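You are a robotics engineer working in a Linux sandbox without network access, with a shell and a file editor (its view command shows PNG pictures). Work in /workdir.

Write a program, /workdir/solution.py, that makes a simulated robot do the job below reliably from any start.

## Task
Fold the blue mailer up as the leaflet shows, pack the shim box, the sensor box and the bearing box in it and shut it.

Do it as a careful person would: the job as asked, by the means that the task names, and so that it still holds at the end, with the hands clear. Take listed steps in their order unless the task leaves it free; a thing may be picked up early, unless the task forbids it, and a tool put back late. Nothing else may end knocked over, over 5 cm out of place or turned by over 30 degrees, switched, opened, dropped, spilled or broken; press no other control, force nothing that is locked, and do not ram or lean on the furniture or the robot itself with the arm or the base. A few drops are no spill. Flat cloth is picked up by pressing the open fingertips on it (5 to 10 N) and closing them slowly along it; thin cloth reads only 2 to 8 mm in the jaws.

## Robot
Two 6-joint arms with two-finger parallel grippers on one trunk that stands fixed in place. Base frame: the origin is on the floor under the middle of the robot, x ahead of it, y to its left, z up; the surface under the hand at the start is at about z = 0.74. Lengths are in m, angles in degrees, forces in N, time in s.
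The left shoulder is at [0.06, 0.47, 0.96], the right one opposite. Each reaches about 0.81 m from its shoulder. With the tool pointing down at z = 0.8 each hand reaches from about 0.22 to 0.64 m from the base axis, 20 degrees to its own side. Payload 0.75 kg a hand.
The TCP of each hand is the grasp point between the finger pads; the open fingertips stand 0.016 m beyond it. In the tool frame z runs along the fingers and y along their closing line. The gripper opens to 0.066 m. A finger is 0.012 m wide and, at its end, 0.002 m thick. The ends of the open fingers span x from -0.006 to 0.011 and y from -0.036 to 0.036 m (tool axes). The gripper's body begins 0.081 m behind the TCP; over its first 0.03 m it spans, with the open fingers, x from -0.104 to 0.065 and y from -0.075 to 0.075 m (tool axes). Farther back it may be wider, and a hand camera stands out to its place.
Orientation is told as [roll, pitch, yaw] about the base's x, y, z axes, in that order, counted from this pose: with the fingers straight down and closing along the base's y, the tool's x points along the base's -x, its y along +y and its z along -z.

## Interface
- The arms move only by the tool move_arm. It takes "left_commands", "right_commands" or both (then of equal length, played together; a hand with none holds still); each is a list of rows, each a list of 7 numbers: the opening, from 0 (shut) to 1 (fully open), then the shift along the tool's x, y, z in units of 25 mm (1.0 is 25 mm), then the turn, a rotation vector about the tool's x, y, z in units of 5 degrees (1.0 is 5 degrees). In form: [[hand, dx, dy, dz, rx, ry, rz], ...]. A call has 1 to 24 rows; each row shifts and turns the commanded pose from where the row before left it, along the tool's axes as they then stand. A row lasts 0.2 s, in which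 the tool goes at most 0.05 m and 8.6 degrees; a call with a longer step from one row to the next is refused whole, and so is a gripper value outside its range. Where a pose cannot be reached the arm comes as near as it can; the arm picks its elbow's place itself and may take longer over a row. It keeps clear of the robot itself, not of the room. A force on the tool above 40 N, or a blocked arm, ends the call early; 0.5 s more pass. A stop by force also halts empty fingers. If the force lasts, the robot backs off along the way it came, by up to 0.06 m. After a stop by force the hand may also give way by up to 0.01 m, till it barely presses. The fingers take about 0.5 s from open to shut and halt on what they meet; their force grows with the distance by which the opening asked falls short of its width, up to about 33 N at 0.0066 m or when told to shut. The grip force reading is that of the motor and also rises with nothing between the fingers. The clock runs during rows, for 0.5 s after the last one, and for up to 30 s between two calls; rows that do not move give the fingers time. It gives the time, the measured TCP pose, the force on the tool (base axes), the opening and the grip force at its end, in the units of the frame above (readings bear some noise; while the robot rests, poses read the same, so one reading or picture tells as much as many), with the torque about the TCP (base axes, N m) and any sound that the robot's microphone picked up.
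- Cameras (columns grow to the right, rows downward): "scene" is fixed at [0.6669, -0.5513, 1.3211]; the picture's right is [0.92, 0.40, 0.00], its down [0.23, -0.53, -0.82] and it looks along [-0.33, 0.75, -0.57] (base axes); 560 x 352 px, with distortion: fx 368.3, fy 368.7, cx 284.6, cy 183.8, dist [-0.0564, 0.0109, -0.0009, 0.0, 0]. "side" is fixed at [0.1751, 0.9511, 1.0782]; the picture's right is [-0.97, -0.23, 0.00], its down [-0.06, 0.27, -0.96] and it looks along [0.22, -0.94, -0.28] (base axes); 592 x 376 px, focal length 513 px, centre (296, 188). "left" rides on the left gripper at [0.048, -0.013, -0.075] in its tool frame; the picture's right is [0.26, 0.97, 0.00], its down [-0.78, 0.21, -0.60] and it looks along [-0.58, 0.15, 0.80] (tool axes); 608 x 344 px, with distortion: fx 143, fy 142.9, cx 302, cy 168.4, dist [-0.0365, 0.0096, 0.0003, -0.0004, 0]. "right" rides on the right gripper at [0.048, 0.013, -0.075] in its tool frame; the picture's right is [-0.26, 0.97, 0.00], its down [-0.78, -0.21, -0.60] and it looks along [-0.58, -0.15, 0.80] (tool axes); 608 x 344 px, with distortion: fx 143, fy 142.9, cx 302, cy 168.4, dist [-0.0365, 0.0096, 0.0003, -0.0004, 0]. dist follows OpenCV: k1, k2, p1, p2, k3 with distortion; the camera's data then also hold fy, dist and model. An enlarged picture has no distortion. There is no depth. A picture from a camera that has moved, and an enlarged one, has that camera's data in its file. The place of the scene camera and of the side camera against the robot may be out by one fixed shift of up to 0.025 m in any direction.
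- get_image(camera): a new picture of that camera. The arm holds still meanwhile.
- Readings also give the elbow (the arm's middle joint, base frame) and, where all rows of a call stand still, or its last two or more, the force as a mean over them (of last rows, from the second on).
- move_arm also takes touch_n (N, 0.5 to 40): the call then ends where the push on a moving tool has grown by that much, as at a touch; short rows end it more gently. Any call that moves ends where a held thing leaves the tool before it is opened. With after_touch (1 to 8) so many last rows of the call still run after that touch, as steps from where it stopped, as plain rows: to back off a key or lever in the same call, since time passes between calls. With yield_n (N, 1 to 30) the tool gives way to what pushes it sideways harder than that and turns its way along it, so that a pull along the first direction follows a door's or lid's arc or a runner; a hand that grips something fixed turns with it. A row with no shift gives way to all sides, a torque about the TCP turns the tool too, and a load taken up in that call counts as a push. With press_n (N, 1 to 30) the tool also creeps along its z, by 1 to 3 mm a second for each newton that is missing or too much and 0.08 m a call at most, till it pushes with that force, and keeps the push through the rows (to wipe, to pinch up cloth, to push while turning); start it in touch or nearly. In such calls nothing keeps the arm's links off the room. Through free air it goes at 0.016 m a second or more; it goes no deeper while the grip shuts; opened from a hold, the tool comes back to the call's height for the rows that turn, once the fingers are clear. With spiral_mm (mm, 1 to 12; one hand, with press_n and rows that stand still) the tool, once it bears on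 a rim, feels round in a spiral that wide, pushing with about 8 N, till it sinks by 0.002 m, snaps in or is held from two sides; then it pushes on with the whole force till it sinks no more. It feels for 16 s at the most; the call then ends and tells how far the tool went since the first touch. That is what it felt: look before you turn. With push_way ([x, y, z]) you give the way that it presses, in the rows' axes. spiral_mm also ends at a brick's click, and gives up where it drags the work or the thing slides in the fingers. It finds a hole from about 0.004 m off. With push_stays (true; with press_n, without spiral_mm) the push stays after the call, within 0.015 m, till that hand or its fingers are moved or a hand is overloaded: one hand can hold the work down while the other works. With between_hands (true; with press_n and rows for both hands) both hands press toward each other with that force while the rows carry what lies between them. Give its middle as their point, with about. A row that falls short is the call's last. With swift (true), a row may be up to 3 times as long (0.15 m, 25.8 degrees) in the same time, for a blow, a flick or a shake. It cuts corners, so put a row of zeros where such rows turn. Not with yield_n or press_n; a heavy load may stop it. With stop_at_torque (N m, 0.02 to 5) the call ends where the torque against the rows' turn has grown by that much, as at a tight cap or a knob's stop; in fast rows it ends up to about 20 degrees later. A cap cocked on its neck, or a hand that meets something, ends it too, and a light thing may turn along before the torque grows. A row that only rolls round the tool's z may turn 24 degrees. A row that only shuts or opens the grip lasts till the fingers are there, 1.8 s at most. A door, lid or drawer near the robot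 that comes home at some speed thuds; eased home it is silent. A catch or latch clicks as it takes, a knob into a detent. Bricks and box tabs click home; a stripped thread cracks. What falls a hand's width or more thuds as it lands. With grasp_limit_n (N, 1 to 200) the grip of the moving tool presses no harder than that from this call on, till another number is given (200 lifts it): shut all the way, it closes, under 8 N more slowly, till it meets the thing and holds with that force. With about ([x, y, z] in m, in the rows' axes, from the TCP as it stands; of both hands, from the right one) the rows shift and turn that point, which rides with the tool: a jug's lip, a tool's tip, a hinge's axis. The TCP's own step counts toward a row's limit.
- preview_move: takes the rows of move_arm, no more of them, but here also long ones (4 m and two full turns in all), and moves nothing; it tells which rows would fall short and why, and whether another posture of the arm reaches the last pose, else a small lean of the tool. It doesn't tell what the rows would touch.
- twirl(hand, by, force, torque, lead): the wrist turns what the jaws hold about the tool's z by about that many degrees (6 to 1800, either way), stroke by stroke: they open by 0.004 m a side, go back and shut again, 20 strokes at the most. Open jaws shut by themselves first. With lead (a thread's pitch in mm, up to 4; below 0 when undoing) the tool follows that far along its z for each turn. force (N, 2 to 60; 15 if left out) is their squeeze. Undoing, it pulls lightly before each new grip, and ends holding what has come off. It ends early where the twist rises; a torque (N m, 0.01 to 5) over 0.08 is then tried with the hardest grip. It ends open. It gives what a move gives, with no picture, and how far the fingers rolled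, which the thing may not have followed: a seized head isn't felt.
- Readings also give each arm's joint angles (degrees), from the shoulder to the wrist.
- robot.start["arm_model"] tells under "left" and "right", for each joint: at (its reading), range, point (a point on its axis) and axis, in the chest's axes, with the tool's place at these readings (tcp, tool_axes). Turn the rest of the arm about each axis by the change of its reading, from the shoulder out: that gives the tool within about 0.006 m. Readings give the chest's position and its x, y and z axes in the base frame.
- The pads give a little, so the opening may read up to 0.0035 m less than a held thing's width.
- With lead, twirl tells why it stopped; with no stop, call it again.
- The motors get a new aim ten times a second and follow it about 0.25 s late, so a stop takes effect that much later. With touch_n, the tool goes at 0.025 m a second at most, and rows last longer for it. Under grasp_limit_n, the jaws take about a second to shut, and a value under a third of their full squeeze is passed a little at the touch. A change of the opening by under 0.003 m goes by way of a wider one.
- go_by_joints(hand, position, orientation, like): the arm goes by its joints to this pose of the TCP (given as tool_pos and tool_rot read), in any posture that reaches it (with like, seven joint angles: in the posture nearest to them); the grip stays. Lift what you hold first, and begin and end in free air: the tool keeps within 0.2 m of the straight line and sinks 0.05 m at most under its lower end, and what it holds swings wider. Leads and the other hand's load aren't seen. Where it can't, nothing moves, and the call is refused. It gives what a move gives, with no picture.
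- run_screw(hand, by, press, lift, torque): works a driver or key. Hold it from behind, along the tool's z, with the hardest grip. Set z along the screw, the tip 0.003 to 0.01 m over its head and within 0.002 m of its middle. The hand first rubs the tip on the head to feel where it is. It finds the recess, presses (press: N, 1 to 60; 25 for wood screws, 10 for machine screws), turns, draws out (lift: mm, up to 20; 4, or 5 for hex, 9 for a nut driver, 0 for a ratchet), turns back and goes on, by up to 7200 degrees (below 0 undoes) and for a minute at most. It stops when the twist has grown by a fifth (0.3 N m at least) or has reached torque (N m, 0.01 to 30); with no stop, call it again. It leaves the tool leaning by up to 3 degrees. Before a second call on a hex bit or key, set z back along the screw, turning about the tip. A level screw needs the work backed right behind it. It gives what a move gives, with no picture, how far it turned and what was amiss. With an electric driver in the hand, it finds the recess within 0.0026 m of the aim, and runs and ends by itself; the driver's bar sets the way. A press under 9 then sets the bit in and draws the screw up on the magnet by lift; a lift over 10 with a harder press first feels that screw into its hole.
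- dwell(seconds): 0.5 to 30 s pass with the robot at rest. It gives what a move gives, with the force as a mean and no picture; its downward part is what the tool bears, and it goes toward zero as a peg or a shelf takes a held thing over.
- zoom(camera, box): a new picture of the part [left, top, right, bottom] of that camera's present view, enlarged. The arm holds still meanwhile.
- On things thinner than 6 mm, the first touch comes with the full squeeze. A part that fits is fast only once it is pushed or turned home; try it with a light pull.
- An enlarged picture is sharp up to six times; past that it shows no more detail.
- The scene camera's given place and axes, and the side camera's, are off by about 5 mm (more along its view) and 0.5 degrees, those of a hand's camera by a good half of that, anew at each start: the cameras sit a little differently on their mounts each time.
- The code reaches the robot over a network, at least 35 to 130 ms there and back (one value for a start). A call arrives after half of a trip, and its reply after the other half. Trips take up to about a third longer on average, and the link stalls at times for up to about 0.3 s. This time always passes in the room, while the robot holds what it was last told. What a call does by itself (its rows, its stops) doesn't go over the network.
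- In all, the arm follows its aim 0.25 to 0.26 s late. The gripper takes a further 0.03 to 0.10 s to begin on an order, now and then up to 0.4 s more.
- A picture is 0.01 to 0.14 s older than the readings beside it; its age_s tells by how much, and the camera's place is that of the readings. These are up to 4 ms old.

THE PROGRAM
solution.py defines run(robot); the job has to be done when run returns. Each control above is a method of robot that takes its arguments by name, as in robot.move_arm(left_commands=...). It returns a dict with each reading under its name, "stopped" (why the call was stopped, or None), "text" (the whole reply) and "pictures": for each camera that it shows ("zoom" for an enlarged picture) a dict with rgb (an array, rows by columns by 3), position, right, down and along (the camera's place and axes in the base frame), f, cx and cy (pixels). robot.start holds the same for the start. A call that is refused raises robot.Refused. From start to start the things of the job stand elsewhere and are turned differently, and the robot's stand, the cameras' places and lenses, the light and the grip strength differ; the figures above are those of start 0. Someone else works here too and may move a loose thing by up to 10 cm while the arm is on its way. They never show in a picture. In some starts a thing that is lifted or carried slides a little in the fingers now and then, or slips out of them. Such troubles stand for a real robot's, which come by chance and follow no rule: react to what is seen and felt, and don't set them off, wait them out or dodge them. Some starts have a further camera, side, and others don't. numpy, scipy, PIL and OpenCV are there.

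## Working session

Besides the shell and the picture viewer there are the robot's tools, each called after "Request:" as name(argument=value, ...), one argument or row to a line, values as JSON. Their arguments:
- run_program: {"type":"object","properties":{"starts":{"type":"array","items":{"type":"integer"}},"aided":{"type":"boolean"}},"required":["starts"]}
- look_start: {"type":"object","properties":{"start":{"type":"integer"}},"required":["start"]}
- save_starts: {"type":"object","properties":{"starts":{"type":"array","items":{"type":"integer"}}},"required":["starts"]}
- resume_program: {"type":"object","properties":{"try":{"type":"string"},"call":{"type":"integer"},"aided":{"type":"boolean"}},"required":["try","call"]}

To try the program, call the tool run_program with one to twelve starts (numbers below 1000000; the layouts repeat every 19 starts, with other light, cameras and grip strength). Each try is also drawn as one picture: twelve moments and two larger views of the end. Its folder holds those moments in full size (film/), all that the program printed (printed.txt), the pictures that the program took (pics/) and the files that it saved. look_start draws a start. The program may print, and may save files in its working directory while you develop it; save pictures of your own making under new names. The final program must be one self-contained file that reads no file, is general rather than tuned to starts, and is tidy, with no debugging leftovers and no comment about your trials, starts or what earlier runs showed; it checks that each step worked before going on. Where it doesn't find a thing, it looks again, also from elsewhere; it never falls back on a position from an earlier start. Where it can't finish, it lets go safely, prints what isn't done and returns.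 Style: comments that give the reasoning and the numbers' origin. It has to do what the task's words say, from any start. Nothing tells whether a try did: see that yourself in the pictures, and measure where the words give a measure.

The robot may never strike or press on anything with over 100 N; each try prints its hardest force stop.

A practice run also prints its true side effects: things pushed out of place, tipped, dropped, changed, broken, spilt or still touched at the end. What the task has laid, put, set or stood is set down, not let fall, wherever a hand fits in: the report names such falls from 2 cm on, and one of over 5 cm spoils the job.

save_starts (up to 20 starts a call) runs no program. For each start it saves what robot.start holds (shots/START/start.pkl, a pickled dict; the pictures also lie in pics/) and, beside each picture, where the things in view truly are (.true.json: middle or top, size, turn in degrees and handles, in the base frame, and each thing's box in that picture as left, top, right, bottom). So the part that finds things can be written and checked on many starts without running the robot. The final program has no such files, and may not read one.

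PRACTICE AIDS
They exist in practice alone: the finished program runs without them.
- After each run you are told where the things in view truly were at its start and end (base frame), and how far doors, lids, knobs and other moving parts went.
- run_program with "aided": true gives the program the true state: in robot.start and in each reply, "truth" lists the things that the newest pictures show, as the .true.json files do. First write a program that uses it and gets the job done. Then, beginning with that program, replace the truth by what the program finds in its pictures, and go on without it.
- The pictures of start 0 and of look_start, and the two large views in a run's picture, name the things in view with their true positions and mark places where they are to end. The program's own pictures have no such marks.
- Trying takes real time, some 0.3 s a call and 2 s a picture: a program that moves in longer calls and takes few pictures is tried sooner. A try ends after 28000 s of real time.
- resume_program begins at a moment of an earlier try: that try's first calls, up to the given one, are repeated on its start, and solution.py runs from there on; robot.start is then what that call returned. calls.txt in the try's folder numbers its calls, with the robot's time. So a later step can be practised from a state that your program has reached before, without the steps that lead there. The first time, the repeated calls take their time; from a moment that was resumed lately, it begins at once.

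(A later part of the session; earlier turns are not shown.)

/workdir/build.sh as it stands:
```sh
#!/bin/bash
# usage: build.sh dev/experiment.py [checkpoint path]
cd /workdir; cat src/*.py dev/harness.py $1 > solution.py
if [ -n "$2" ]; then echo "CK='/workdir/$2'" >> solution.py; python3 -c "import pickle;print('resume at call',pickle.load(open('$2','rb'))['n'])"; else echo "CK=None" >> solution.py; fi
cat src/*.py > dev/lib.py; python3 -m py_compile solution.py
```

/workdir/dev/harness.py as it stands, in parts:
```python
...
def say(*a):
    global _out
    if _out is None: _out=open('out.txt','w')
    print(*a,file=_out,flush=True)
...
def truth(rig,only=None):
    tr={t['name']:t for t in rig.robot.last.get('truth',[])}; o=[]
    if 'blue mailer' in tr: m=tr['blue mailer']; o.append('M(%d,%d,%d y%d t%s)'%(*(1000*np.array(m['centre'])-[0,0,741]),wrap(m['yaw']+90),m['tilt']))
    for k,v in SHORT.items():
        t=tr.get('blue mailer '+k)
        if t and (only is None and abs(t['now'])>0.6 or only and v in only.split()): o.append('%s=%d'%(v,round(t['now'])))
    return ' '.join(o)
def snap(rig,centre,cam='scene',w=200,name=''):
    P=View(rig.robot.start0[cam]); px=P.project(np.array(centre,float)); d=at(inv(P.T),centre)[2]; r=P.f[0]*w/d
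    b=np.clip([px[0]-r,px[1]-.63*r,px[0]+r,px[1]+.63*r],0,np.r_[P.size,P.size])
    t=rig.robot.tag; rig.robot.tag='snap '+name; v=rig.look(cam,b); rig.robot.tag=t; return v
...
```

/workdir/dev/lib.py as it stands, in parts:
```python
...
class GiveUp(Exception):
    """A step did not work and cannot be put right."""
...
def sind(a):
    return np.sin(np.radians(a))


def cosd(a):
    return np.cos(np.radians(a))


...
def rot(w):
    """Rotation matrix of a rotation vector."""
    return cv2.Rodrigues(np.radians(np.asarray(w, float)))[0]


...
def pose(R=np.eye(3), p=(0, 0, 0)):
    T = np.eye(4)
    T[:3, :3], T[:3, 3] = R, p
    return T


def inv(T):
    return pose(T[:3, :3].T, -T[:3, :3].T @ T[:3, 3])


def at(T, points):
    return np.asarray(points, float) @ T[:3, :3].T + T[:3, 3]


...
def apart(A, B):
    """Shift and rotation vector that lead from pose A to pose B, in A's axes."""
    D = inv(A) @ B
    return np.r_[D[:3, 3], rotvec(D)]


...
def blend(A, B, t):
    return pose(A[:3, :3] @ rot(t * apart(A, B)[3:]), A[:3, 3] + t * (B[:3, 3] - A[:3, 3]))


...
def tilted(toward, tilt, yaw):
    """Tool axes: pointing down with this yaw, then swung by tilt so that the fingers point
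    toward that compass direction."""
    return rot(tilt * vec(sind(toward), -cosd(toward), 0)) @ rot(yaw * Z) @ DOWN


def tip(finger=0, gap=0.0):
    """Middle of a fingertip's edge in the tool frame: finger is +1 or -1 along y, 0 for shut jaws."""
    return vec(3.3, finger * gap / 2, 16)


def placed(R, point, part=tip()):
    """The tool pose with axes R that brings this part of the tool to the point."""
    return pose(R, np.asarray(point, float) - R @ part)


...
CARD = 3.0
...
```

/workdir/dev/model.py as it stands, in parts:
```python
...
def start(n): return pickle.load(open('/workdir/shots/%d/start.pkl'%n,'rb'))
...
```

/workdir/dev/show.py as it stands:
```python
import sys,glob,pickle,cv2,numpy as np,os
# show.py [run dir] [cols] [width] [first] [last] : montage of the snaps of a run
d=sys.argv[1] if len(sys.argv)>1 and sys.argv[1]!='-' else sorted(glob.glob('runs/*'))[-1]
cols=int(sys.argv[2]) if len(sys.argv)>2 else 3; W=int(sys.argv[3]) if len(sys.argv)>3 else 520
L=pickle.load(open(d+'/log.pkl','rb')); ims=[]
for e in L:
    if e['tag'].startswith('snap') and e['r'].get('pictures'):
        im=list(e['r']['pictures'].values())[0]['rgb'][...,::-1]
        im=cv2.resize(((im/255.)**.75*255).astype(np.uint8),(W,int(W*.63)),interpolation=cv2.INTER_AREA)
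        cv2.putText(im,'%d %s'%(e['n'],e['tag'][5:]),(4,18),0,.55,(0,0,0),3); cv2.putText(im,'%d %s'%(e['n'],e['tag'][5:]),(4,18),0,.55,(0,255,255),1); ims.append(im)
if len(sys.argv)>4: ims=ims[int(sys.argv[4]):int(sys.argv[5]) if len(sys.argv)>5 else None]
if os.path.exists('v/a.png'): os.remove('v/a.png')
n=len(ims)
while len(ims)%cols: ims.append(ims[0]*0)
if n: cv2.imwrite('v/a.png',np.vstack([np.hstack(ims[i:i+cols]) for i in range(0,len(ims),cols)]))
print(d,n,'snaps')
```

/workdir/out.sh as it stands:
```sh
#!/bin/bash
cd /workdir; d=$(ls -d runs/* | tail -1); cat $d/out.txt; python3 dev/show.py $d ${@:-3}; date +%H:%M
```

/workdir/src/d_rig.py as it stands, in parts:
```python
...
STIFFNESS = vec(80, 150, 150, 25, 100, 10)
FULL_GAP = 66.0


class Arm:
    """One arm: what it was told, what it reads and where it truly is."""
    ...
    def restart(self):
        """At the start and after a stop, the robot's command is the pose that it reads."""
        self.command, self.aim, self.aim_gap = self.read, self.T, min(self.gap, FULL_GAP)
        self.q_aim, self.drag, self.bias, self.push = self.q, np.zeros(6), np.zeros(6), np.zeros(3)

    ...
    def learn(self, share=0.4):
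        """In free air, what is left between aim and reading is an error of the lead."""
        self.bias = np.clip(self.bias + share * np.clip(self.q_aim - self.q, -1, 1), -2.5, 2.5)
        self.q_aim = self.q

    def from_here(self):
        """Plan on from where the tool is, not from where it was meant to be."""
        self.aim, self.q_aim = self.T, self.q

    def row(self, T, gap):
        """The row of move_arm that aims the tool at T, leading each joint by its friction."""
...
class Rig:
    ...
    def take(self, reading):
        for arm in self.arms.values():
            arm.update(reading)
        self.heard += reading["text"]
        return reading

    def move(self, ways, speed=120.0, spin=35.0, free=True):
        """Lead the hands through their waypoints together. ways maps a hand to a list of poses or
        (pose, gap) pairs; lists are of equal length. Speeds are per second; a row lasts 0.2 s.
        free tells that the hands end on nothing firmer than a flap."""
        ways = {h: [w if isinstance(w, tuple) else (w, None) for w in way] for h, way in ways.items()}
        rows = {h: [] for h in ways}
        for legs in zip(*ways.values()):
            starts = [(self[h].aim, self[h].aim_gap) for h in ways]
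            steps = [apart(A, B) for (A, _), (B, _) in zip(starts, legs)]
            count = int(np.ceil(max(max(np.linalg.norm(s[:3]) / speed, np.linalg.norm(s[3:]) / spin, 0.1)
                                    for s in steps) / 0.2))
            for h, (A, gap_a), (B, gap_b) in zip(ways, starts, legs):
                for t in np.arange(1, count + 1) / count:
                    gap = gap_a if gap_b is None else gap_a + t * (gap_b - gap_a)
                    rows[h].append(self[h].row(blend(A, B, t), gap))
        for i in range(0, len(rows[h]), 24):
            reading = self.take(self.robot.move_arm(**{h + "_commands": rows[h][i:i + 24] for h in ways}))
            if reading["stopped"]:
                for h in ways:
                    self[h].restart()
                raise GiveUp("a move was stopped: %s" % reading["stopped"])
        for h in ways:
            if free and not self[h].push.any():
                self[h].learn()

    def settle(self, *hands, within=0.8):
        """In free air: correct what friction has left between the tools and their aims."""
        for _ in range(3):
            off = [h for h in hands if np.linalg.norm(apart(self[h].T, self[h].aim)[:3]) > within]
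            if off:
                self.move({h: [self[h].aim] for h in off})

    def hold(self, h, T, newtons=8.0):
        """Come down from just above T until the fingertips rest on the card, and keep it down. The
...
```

```bash
cd /workdir && python3 - <<'EOF'
s=open('src/d_rig.py').read()
a=s.index("    def move(self"); b=s.index("    def settle(self")
s=s[:a]+'''    def move(self, ways, speed=120.0, spin=35.0, free=True, least=0.2):
        """Lead the hands through their waypoints together. ways maps a hand to a list of poses,
        (pose, gap) or (pose, gap, push); lists are of equal length. Speeds are per second, and a leg
        lasts least seconds or more. free tells that the hands end on nothing firmer than a flap."""
        rows = {h: [] for h in ways}
        for legs in zip(*ways.values()):
            starts = [(self[h].aim, self[h].aim_gap, self[h].push) for h in ways]
            ends = [(leg if isinstance(leg, tuple) else (leg,)) for leg in legs]
            ends = [end + start[len(end):] for start, end in zip(starts, ends)]
            steps = [apart(start[0], end[0]) for start, end in zip(starts, ends)]
            seconds = max(max(np.linalg.norm(s[:3]) / speed, np.linalg.norm(s[3:]) / spin, least) for s in steps)
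            count = int(np.ceil(seconds / ROW - 1e-6))
            for h, (A, gap_a, push_a), (B, gap_b, push_b) in zip(ways, starts, ends):
                for t in np.arange(1, count + 1) / count:
                    self[h].push = push_a + t * (push_b - push_a)
                    rows[h].append(self[h].row(blend(A, B, t), gap_a + t * (gap_b - gap_a)))
        for i in range(0, len(rows[h]), 24):
            reading = self.take(self.robot.move_arm(**{h + "_commands": rows[h][i:i + 24] for h in ways}))
            if reading["stopped"]:
                for arm in self.arms.values():
                    arm.restart()
                raise GiveUp("a move was stopped: %s" % reading["stopped"])
        for h in ways:
            if free and not self[h].push.any():
                self[h].learn()

    def wait(self, seconds):
        self.take(self.robot.dwell(seconds=float(seconds)))

'''+s[b:]
s=s.replace("FULL_GAP = 66.0\n","FULL_GAP = 66.0\nROW = 0.2\nNO_PUSH = np.zeros(3)\n")
open('src/d_rig.py','w').write(s)
EOF
cat > dev/x7.py <<'EOF'
def pry(rig,h,edge,length,R,part,angle,rep,wait=0):
    """edge: frame at the foot of the cut edge, x outward"""
    a=rig[h]; out=edge[:3,0]
    def to(x,z): return placed(R,at(edge,(x,0,z)),part)
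    rig.move({h:[(to(8,40),66),to(4,7)]},80)
    rig.move({h:[to(4,-1)]},15,free=False); rep('down')
    z=at(inv(edge)@a.T,part)[2]; a.from_here()
    rig.move({h:[(to(-2,z),66,-2.5*out-2*Z),(to(-2,z),66,-2.5*out+0*Z)]},least=0.8); rep('  in')
    rig.move({h:[(to(-2,z+1),66,-2.5*out+1*Z)]},least=1); rep('  off')
    rig.move({h:[(to(-2-length*(1-cosd(t)),z+length*sind(t)),66,-2*(out*cosd(t)+Z*sind(t))) for t in np.linspace(0,angle,6)[1:]]},20); rep('  up')
    if wait: rig.wait(wait)
    a.from_here(); rig.move({h:[(to(7,length*sind(angle)+2),66,NO_PUSH)]},40); rep('  back')
def experiment(rig,blank=None):
    B=blank[:3,:3]
    snap(rig,at(blank,(60,120,30)),'side',200)
    grip=placed(tilted(80,45,-10),(-10,0,CARD+1.7))
    rig.move({'right':[(pose(p=30*Z)@blank@grip,0)]}); rig.hold('right',blank@grip,8)
    h='left'; a=rig[h]; part=tip(1,66)
    def rep(t,only=None): say(t,at(inv(blank)@a.T,part),truth(rig,only))
    for tilt,edges in ((25,((0,245,72),(80,142.5,52),(195,146.2,64))),(12,((0,245,72),(80,142.5,52),(195,146.2,64))),(35,((0,245,72),(80,142.5,52)))):
        for x,y,L in edges:
            say('--',tilt,x,y); pry(rig,h,blank@pose(rot(90*Z),(x,y,0)),L,B@tilted(-90,tilt,0),part,10,rep)
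            rig.move({h:[pose(p=40*Z)@a.aim]})
EOF
./build.sh dev/x7.py runs/010_start3/ck_cal.pkl
```

```text
resume at call 28
```

Request:
resume_program(
  try="010_start3",
  call=28,
  aided=true,
)

```text
start 3: the program ran to its end; ended at 138 s after 64 calls; force stops 0; side effects: spares box is still touched; picture: runs/015_start3/film.png
truly, at the start (base frame, m): blue mailer middle [0.298, 0.039, 0.741], turned -104.0 degrees; shim box middle [0.271, 0.462, 0.748], turned -147.0 degrees; blue mailer inside top [0.301, 0.038, 0.743], turned -104.0 degrees; sensor box middle [0.504, 0.224, 0.748], turned -7.0 degrees; bearing box middle [0.38, -0.288, 0.748], turned 25.0 degrees; blue mailer right back ear middle [0.358, -0.095, 0.741], turned to 0.0 degrees (shut 90.0, open 0.0); blue mailer back wall middle [0.388, 0.016, 0.741], turned to -0.0 degrees (shut 90.0, open 0.0); blue mailer right outer wall middle [0.266, -0.087, 0.741], turned to -0.0 degrees (shut 90.0, open 0.0); blue mailer right wall top middle [0.256, -0.126, 0.741], turned to 0.0 degrees (shut 90.0, open 0.0); blue mailer right lid wing middle [0.449, -0.112, 0.741], turned to 0.0 degrees (shut 90.0, open 0.0); blue mailer lid middle [0.476, -0.006, 0.741], turned to -0.0 degrees (shut 90.0, open 0.0); blue mailer left inner wall middle [0.349, 0.242, 0.741], turned to 0.0 degrees (shut 90.0, open 0.0); blue mailer right inner wall middle [0.246, -0.164, 0.741], turned to 0.0 degrees (shut 90.0, open 0.0); blue mailer right front ear middle [0.18, -0.05, 0.741], turned to -0.0 degrees (shut 90.0, open 0.0); blue mailer left wall top middle [0.339, 0.204, 0.741], turned to 0.0 degrees (shut 90.0, open 0.0); blue mailer front wall middle [0.208, 0.062, 0.741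], turned to -0.0 degrees (shut 90.0, open 0.0)
truly, at the end (base frame, m): blue mailer middle [0.299, 0.039, 0.741], turned -106.0 degrees; shim box middle [0.271, 0.462, 0.748], turned -147.0 degrees; blue mailer inside top [0.303, 0.038, 0.743], turned -106.0 degrees; sensor box middle [0.504, 0.224, 0.748], turned -7.0 degrees; bearing box middle [0.38, -0.288, 0.748], turned 25.0 degrees; blue mailer left back ear middle [0.418, 0.125, 0.741], turned to 0.0 degrees (shut 90.0, open 0.0); blue mailer front wall middle [0.21, 0.064, 0.742], turned to 0.1 degrees (shut 90.0, open 0.0); blue mailer back wall middle [0.389, 0.014, 0.741], turned to 0.0 degrees (shut 90.0, open 0.0); blue mailer left outer wall middle [0.334, 0.164, 0.741], turned to 0.0 degrees (shut 90.0, open 0.0); blue mailer left wall top middle [0.345, 0.203, 0.742], turned to 0.8 degrees (shut 90.0, open 0.0); blue mailer right outer wall middle [0.264, -0.086, 0.742], turned to 0.0 degrees (shut 90.0, open 0.0); blue mailer right front ear middle [0.18, -0.047, 0.742], turned to 0.0 degrees (shut 90.0, open 0.0); blue mailer left inner wall middle [0.355, 0.241, 0.743], turned to 1.0 degrees (shut 90.0, open 0.0); blue mailer left lid wing middle [0.506, 0.095, 0.742], turned to 0.7 degrees (shut 90.0, open 0.0); blue mailer right back ear middle [0.356, -0.096, 0.742], turned to 0.0 degrees (shut 90.0, open 0.0); blue mailer left front ear middle [0.242, 0.175, 0.742], turned to 0.0 degrees (shut 90.0, open 0.0)
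truly, parts that move: blue mailer right back ear turns from 90 (shut) to 0 (open) degrees: 0 at the start, 0 to 0 on the way, 0 at the end; blue mailer back wall turns from 90 (shut) to 0 (open) degrees: -0 at the start, -0 to 0.8 on the way, 0 at the end; blue mailer right outer wall turns from 90 (shut) to 0 (open) degrees: -0 at the start, -0 to -0 on the way, 0 at the end; blue mailer right wall top turns from 90 (shut) to 0 (open) degrees: 0 at the start, 0 to 0 on the way, -0 at the end; blue mailer right lid wing turns from 90 (shut) to 0 (open) degrees: 0 at the start, 0 to 0 on the way, 0 at the end; blue mailer lid turns from 90 (shut) to 0 (open) degrees: -0 at the start, -0 to -0 on the way, 0 at the end; blue mailer left inner wall turns from 90 (shut) to 0 (open) degrees: 0 at the start, 0 to 2.4 on the way, 1 at the end; blue mailer right inner wall turns from 90 (shut) to 0 (open) degrees: 0 at the start, 0 to 0 on the way, -0 at the end
```

```bash
cd /workdir && ./out.sh 3
```

```text
-- 25 0 245
down [  0.7 248.5   1.2] M(299,41,0 y-14 t0)
  in [  1.8 245.5   1.6] M(299,41,0 y-14 t0)
  off [  3.1 245.3   1.9] M(299,41,0 y-14 t0)
  up [  0.7 237.6  13.2] M(299,41,0 y-14 t0) Ltop=1
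  back [ -1.5 251.   13.3] M(299,41,0 y-14 t0) Ltop=1
-- 25 80 142.5
down [ 80.5 146.8   1.2] M(299,41,0 y-14 t0) Ltop=1
  in [ 83.  143.    1.5] M(299,41,0 y-14 t0) Ltop=1
  off [ 82.9 143.1   2. ] M(298,41,0 y-14 t0) Lbe=1 Ltop=1
  up [ 77.1 133.    7.7] M(298,40,0 y-14 t0) Lbe=1 Ltop=1
  back [ 75.7 149.6   7.2] M(298,40,0 y-14 t0) Lbe=1 Ltop=1
-- 25 195 146.2
down [195.  150.5   1.4] M(298,40,0 y-14 t0) Lbe=1
  in [198.1 145.4   1.5] M(299,40,0 y-15 t0) Lbe=1
  off [198.9 144.2   3.9] M(299,40,0 y-15 t0) Lbe=1 Lwing=2
  up [192.2 132.7   9.3] M(299,40,0 y-15 t0) Lbe=1 Lwing=1
  back [194.3 155.2   8. ] M(299,40,0 y-15 t0) Lbe=1 Lwing=1
-- 12 0 245
down [  1.5 248.6   0.9] M(299,40,0 y-15 t0) Lbe=1
  in [  1.6 244.5   1. ] M(299,40,0 y-15 t0) Lbe=1
  off [  1.9 244.6   3.3] M(299,40,0 y-15 t0) Lbe=1 Lout=1
  up [  3.4 243.6  14.6] M(299,40,0 y-15 t0) Lbe=1 Lout=4 Ltop=3 Lin=2
  back [ -1.3 252.   15.5] M(299,40,0 y-15 t0) Lbe=1 Ltop=1 Lin=1
-- 12 80 142.5
down [ 80.3 146.1   0.8] M(299,40,0 y-15 t0) Lbe=1 Ltop=1 Lin=1 Lwing=1
  in [ 79.4 141.5   1. ] M(299,40,0 y-15 t0) Lbe=1 Ltop=1 Lin=1 Lwing=1
  off [ 79.8 141.3   1.4] M(299,40,0 y-15 t0) Lbe=2 Ltop=1 Lin=1 Lwing=1
  up [ 79.9 141.    6. ] M(299,40,0 y-15 t0) Lbe=7 Ltop=1 Lin=1 Lwing=1
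  back [ 78.3 151.5   7.8] M(299,40,0 y-15 t0) Ltop=1 Lin=1 Lwing=1
-- 12 195 146.2
down [194.9 149.2   0.8] M(299,40,0 y-15 t0) Lwing=1
  in [194.5 142.    2. ] M(299,39,0 y-15 t0) Lwing=2
  off [195.3 141.    1.2] M(299,39,0 y-16 t0) Lwing=1
  up [195.1 141.3   7. ] M(299,39,0 y-16 t0) B=1 Lwing=5
  back [193.7 155.3   7.9] M(299,39,0 y-16 t0) Lwing=1
-- 35 0 245
down [  2.3 248.9   1.9] M(299,39,0 y-16 t0) Ltop=1 Lin=1
  in [  0.6 242.6   1.9] M(299,39,0 y-16 t0) Lout=1 Ltop=1 Lin=1
  off [  1.6 241.4   6.1] M(299,39,0 y-16 t0) Lout=3 Ltop=1 Lin=1
  up [ -0.  240.6  16.4] M(299,39,0 y-16 t0) Lout=5 Ltop=3 Lin=2
  back [ -0.7 253.9  15.3] M(299,39,0 y-16 t0) Ltop=1 Lin=1
-- 35 80 142.5
down [ 80.2 147.    1.6] M(299,39,0 y-16 t0) Ltop=1 Lin=1 Lwing=1
  in [ 83.4 140.5   1.9] M(299,39,0 y-16 t0) Ltop=1 Lin=1 Lwing=1
  off [ 82.7 140.5   2.2] M(299,39,0 y-16 t0) Ltop=1 Lin=1 Lwing=1
  up [ 77.6 133.2   8.9] M(299,39,0 y-16 t0) Ltop=1 Lin=1 Lwing=1
  back [ 76.9 150.1   7.2] M(299,39,0 y-16 t0) Ltop=1 Lin=1 Lwing=1
runs/015_start3 1 snaps
06:10
```

```bash
cd /workdir; ls; ls src dev runs; wc -l src/*.py dev/*.py
```

```text
__pycache__
build.sh
dev
out.sh
pics
runs
shots
solution.py
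src
start0
v
dev:
an3.py
an3b.py
blank0.py
e1.py
e2.py
env1.py
fit1.py
fit2.py
fit3.py
fit4.py
fit5.py
harness.py
kin.py
lib.py
model.py
p1.py
rig0.py
show.py
v
vis0.py
x1.py
x2.py
x3.py
x4.py
x5.py
x6.py
x7.py

runs:
002_start1
003_start0
004_start14
004_start3
005_start3
006_start3
007_start3
008_start3
009_start14
009_start3
010_start3
011_start3
012_start3
013_start3
014_start3
015_start3

src:
a_geom.py
b_camera.py
c_blank.py
d_rig.py
  152 src/a_geom.py
  112 src/b_camera.py
   88 src/c_blank.py
  209 src/d_rig.py
    9 dev/an3.py
    8 dev/an3b.py
   73 dev/blank0.py
   27 dev/e1.py
   17 dev/e2.py
   11 dev/env1.py
   48 dev/fit1.py
   66 dev/fit2.py
   25 dev/fit3.py
   19 dev/fit4.py
   32 dev/fit5.py
   64 dev/harness.py
   43 dev/kin.py
  561 dev/lib.py
   99 dev/model.py
   10 dev/p1.py
   39 dev/rig0.py
   16 dev/show.py
    8 dev/vis0.py
   21 dev/x1.py
   28 dev/x2.py
   18 dev/x3.py
   38 dev/x4.py
   21 dev/x5.py
   39 dev/x6.py
   23 dev/x7.py
 1924 total
```

```bash
cd /workdir; cat src/a_geom.py src/b_camera.py
```

```text
import cv2
import numpy as np
from scipy.ndimage import map_coordinates
from scipy.optimize import least_squares

# All lengths are in mm and all angles in degrees; the robot's metres are converted on the way in.
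SIDE = {"left": 1, "right": -1}
TABLE = 740.0
X, Y, Z = np.eye(3)


class GiveUp(Exception):
    """A step did not work and cannot be put right."""


# ---------------------------------------------------------------- geometry

def vec(*values):
    return np.array(values, float)


def unit(v):
    return np.asarray(v, float) / np.linalg.norm(v)


def sind(a):
    return np.sin(np.radians(a))


def cosd(a):
    return np.cos(np.radians(a))


def wrap(a):
    return (a + 180) % 360 - 180


def rot(w):
    """Rotation matrix of a rotation vector."""
    return cv2.Rodrigues(np.radians(np.asarray(w, float)))[0]


def rotvec(R):
    return np.degrees(cv2.Rodrigues(np.ascontiguousarray(R[:3, :3]))[0].ravel())


def pose(R=np.eye(3), p=(0, 0, 0)):
    T = np.eye(4)
    T[:3, :3], T[:3, 3] = R, p
    return T


def inv(T):
    return pose(T[:3, :3].T, -T[:3, :3].T @ T[:3, 3])


def at(T, points):
    return np.asarray(points, float) @ T[:3, :3].T + T[:3, 3]


def nudge(x):
    """Small pose from a shift and a rotation vector."""
    return pose(rot(x[3:6]), x[:3])


def apart(A, B):
    """Shift and rotation vector that lead from pose A to pose B, in A's axes."""
    D = inv(A) @ B
    return np.r_[D[:3, 3], rotvec(D)]


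def turn_about(point, w):
    R = rot(w)
    return pose(R, point - R @ point)


def blend(A, B, t):
    return pose(A[:3, :3] @ rot(t * apart(A, B)[3:]), A[:3, 3] + t * (B[:3, 3] - A[:3, 3]))


def on_table(x, y, yaw):
    return pose(rot(yaw * Z), (x, y, TABLE))


def heading(T):
    return np.degrees(np.arctan2(T[1, 0], T[0, 0]))


# ---------------------------------------------------------------- arm kinematics

DOWN = np.diag([-1.0, 1, -1])           # the tool's axes at roll = pitch = yaw = 0
# From robot.start["arm_model"] with all joints turned back to zero: the arm then stands
# straight up, with a 59.5 mm crank at the elbow.
CRANK, UPPER, FORE, HAND = 59.5, 300.0, 300.0, 199.7
LIMITS = np.array([[-175, 175], [-104, 70], [2, 178], [-175, 175], [-105, 126], [-175, 175]])


def shoulder(h):
    return vec(60, 470 * SIDE[h], 960)


def links(h, q):
    """Elbow, wrist and tool pose at the six joint angles q."""
    s = -SIDE[h]
    R = rot(s * q[0] * Z) @ rot(q[1] * Y)
    elbow = shoulder(h) + R @ (CRANK, 0, UPPER)
    R = R @ rot(q[2] * Y)
    wrist = elbow + FORE * R[:, 2]
    R = R @ rot(s * q[3] * Z) @ rot(q[4] * Y) @ rot(s * q[5] * Z)
    return elbow, wrist, pose(R, wrist + HAND * R[:, 2])


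def forward(h, q):
    return links(h, q)[2]


def inverse(h, T):
    """Joint angles for a tool pose, elbow up and wrist bent down; at full stretch if it is too far."""
    s, R = -SIDE[h], T[:3, :3]
    w = T[:3, 3] - HAND * R[:, 2] - shoulder(h)
    upper, crank = np.hypot(CRANK, UPPER), np.arctan2(CRANK, UPPER)
    bend = np.arccos(np.clip((w @ w - upper ** 2 - FORE ** 2) / (2 * upper * FORE), -1, 1))
    rise = np.arctan2(FORE * np.sin(bend), upper + FORE * np.cos(bend))
    q1, q2, q3 = np.degrees([np.arctan2(w[1], w[0]),
                             np.arctan2(np.hypot(w[0], w[1]), w[2]) - rise - crank, bend + crank])
    M = (rot(q1 * Z) @ rot((q2 + q3) * Y)).T @ R
    q4, q5, q6 = np.degrees([np.arctan2(M[1, 2], M[0, 2]), np.arccos(np.clip(M[2, 2], -1, 1)),
                             np.arctan2(M[2, 1], -M[2, 0])])
    return vec(s * q1, q2, q3, s * q4, q5, s * q6)


def slack(h, T):
    """Degrees to the nearest joint limit, to a straight elbow or to a straight wrist."""
    q = inverse(h, T)
    return min((q - LIMITS[:, 0]).min(), (LIMITS[:, 1] - q).min(), q[2] - 15, q[4] - 8)


def tilted(toward, tilt, yaw):
    """Tool axes: pointing down with this yaw, then swung by tilt so that the fingers point
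    toward that compass direction."""
    return rot(tilt * vec(sind(toward), -cosd(toward), 0)) @ rot(yaw * Z) @ DOWN


def tip(finger=0, gap=0.0):
    """Middle of a fingertip's edge in the tool frame: finger is +1 or -1 along y, 0 for shut jaws."""
    return vec(3.3, finger * gap / 2, 16)


def placed(R, point, part=tip()):
    """The tool pose with axes R that brings this part of the tool to the point."""
    return pose(R, np.asarray(point, float) - R @ part)


# ---------------------------------------------------------------- cameras

def mount(h):
    """The hand camera's nominal pose in the tool frame (mean of the camera data against the tool pose)."""
    along = unit((-0.577, 0.1528 * SIDE[h], 0.8024))
    right = unit(np.cross(along, Z))
    right *= np.sign(right[1])
    return pose(np.array([right, np.cross(along, right), along]).T, (48, -12.7 * SIDE[h], -74.5))


class View:
    """A picture with its lens and the camera's pose T (x right, y down, z along the view)."""

    def __init__(self, picture):
        self.rgb = np.asarray(picture["rgb"])
        self.f = vec(picture["f"], picture.get("fy", picture["f"]))
        self.centre = vec(picture["cx"], picture["cy"])
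        self.dist = np.asarray(picture.get("dist", np.zeros(5)), float)
        axes = np.array([picture["right"], picture["down"], picture["along"]], float).T
        self.T = pose(rot(rotvec(axes)), 1000 * np.asarray(picture["position"], float))
        self.size = vec(*self.rgb.shape[1::-1])

    def project(self, points, T=None):
        d = at(inv(self.T if T is None else T), points)
        x, y = [d[..., k] / np.maximum(d[..., 2], 1) for k in (0, 1)]
        k1, k2, p1, p2, k3 = self.dist
        r = np.minimum(x * x + y * y, 9)
        bent = np.stack([x * k + 2 * p1 * x * y + p2 * (r + 2 * x * x),
                         y * k + p1 * (r + 2 * y * y) + 2 * p2 * x * y], -1)
        return self.centre + self.f * bent

    def within(self, px, margin=3):
        return ((px > margin) & (px < self.size - 1 - margin)).all(-1)

    def sample(self, px):
        """Red, green and blue at these pixels."""
        return [map_coordinates(self.rgb[..., c], [px[..., 1], px[..., 0]], np.float32, order=1, mode="nearest")
                for c in range(3)]

    def across(self, points, tangents, outward, T=None):
        """Pixels of points on edges, with the edges' outward normals in the picture."""
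        px = self.project(points, T)
        d = self.project(points + 0.1 * tangents, T) - px
        n = np.c_[-d[:, 1], d[:, 0]] / (np.linalg.norm(d, axis=1)[:, None] + 1e-12)
        out = self.project(points + 0.1 * outward, T) - px
        return px, n * np.sign((out * n).sum(1))[:, None]

    def from_above(self, grid):
        """The colours that the picture shows at a grid of points; black where they are out of view."""
        px = self.project(grid).astype(np.float32)
        px[at(inv(self.T), grid)[..., 2] < 20] = -9
        return cv2.remap(self.rgb, px[..., 0], px[..., 1], cv2.INTER_LINEAR).astype(np.float32)


def steepest(level, allowed, steps, reach, least):
    """Offset of the strongest rise along each profile, to a fraction of a pixel, and whether there is one."""
    rise = np.zeros_like(level)
    rise[:, 2:-2] = level[:, 4:] - level[:, :-4]
    score = np.where(allowed, rise, 0) * np.exp(-0.8 * (steps / reach) ** 2)
    rows = np.arange(len(level))[:, None]
    best = np.clip(score.argmax(1), 4, len(steps) - 5)[:, None]
    near = best + np.arange(-3, 4)
    weight = np.maximum(rise[rows, near] - 0.4 * rise[rows, best], 0)
    return (weight * steps[near]).sum(1) / (weight.sum(1) + 1e-9), score[rows, best][:, 0] > least


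def refine(errors, x, spread, scale, rounds=4):
    """Robust Gauss-Newton fit of x (prior: zero, give or take spread); returns x and its information."""
    for _ in range(rounds):
        r = errors(x)
        J = np.array([(errors(x + 1e-3 * e) - r) / 1e-3 for e in np.eye(len(x))]).T
        weight = (1 + (r / scale) ** 2) ** -1.5 / (2 * scale) ** 2
        info = J.T @ (J * weight[:, None]) + np.diag(spread ** -2.0)
        x = x - np.linalg.solve(info, J.T @ (weight * r) + x / spread ** 2)
    return x, info


# Corners of the +y fingertip when shut, triangulated from hand pictures at several openings:
# the two ends of the chisel edge, the outer corner, and points up the outer and the far inner edge.
FINGER = np.array([[8, 0.1, 16], [-1.4, 0, 15.7], [8.1, 2.4, 16], [15.7, 17.1, -20], [-14.1, 3.5, -20]])


def finger_edges(gap):
    rows = [np.array([FINGER[a] + t * (FINGER[b] - FINGER[a]) + Y * gap / 2, unit(FINGER[b] - FINGER[a]), out])
            * (1, side, 1)
            for side in (1, -1)
            for a, b, count, out in ((0, 1, 4, (0, -1, 1)), (2, 3, 10, (1, 1, 1)), (1, 4, 10, (-1, -1, 1)))
            for t in (np.arange(count) + 0.7) / (count + 0.4)]
    return np.array(rows).transpose(1, 0, 2)


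def find_mount(h, views, gap):
    """The camera's true pose in the tool frame, from the outline of the open black fingers."""
    points, tangents, outward = finger_edges(gap)
    x = np.zeros(6)
    for reach in (10, 6, 3, 2):
        found = []
        for view in views:
            px, n = view.across(points, tangents, outward, mount(h) @ nudge(x))
            steps = np.arange(-reach - 3, reach + 3.1, 0.5)
            level = np.max(view.sample(px[:, None] + steps[:, None] * n[:, None]), axis=0)
            allowed = np.zeros(level.shape, bool)
            allowed[:, 6:-6] = (level[:, :-12] < 0.6 * level[:, 12:]) & (level[:, 12:] > 80)
            offset, ok = steepest(level, allowed, steps, 2 * reach, 15)
            found.append((points[ok], (px + offset[:, None] * n)[ok], n[ok]))
        P, seen, n = map(np.concatenate, zip(*found))
        x, _ = refine(lambda x: ((views[0].project(P, mount(h) @ nudge(x)) - seen) * n).sum(1),
                      x, vec(3, 3, 5, 0.2, 0.2, 0.2), max(0.4, reach / 4))
    return mount(h) @ nudge(x)
```

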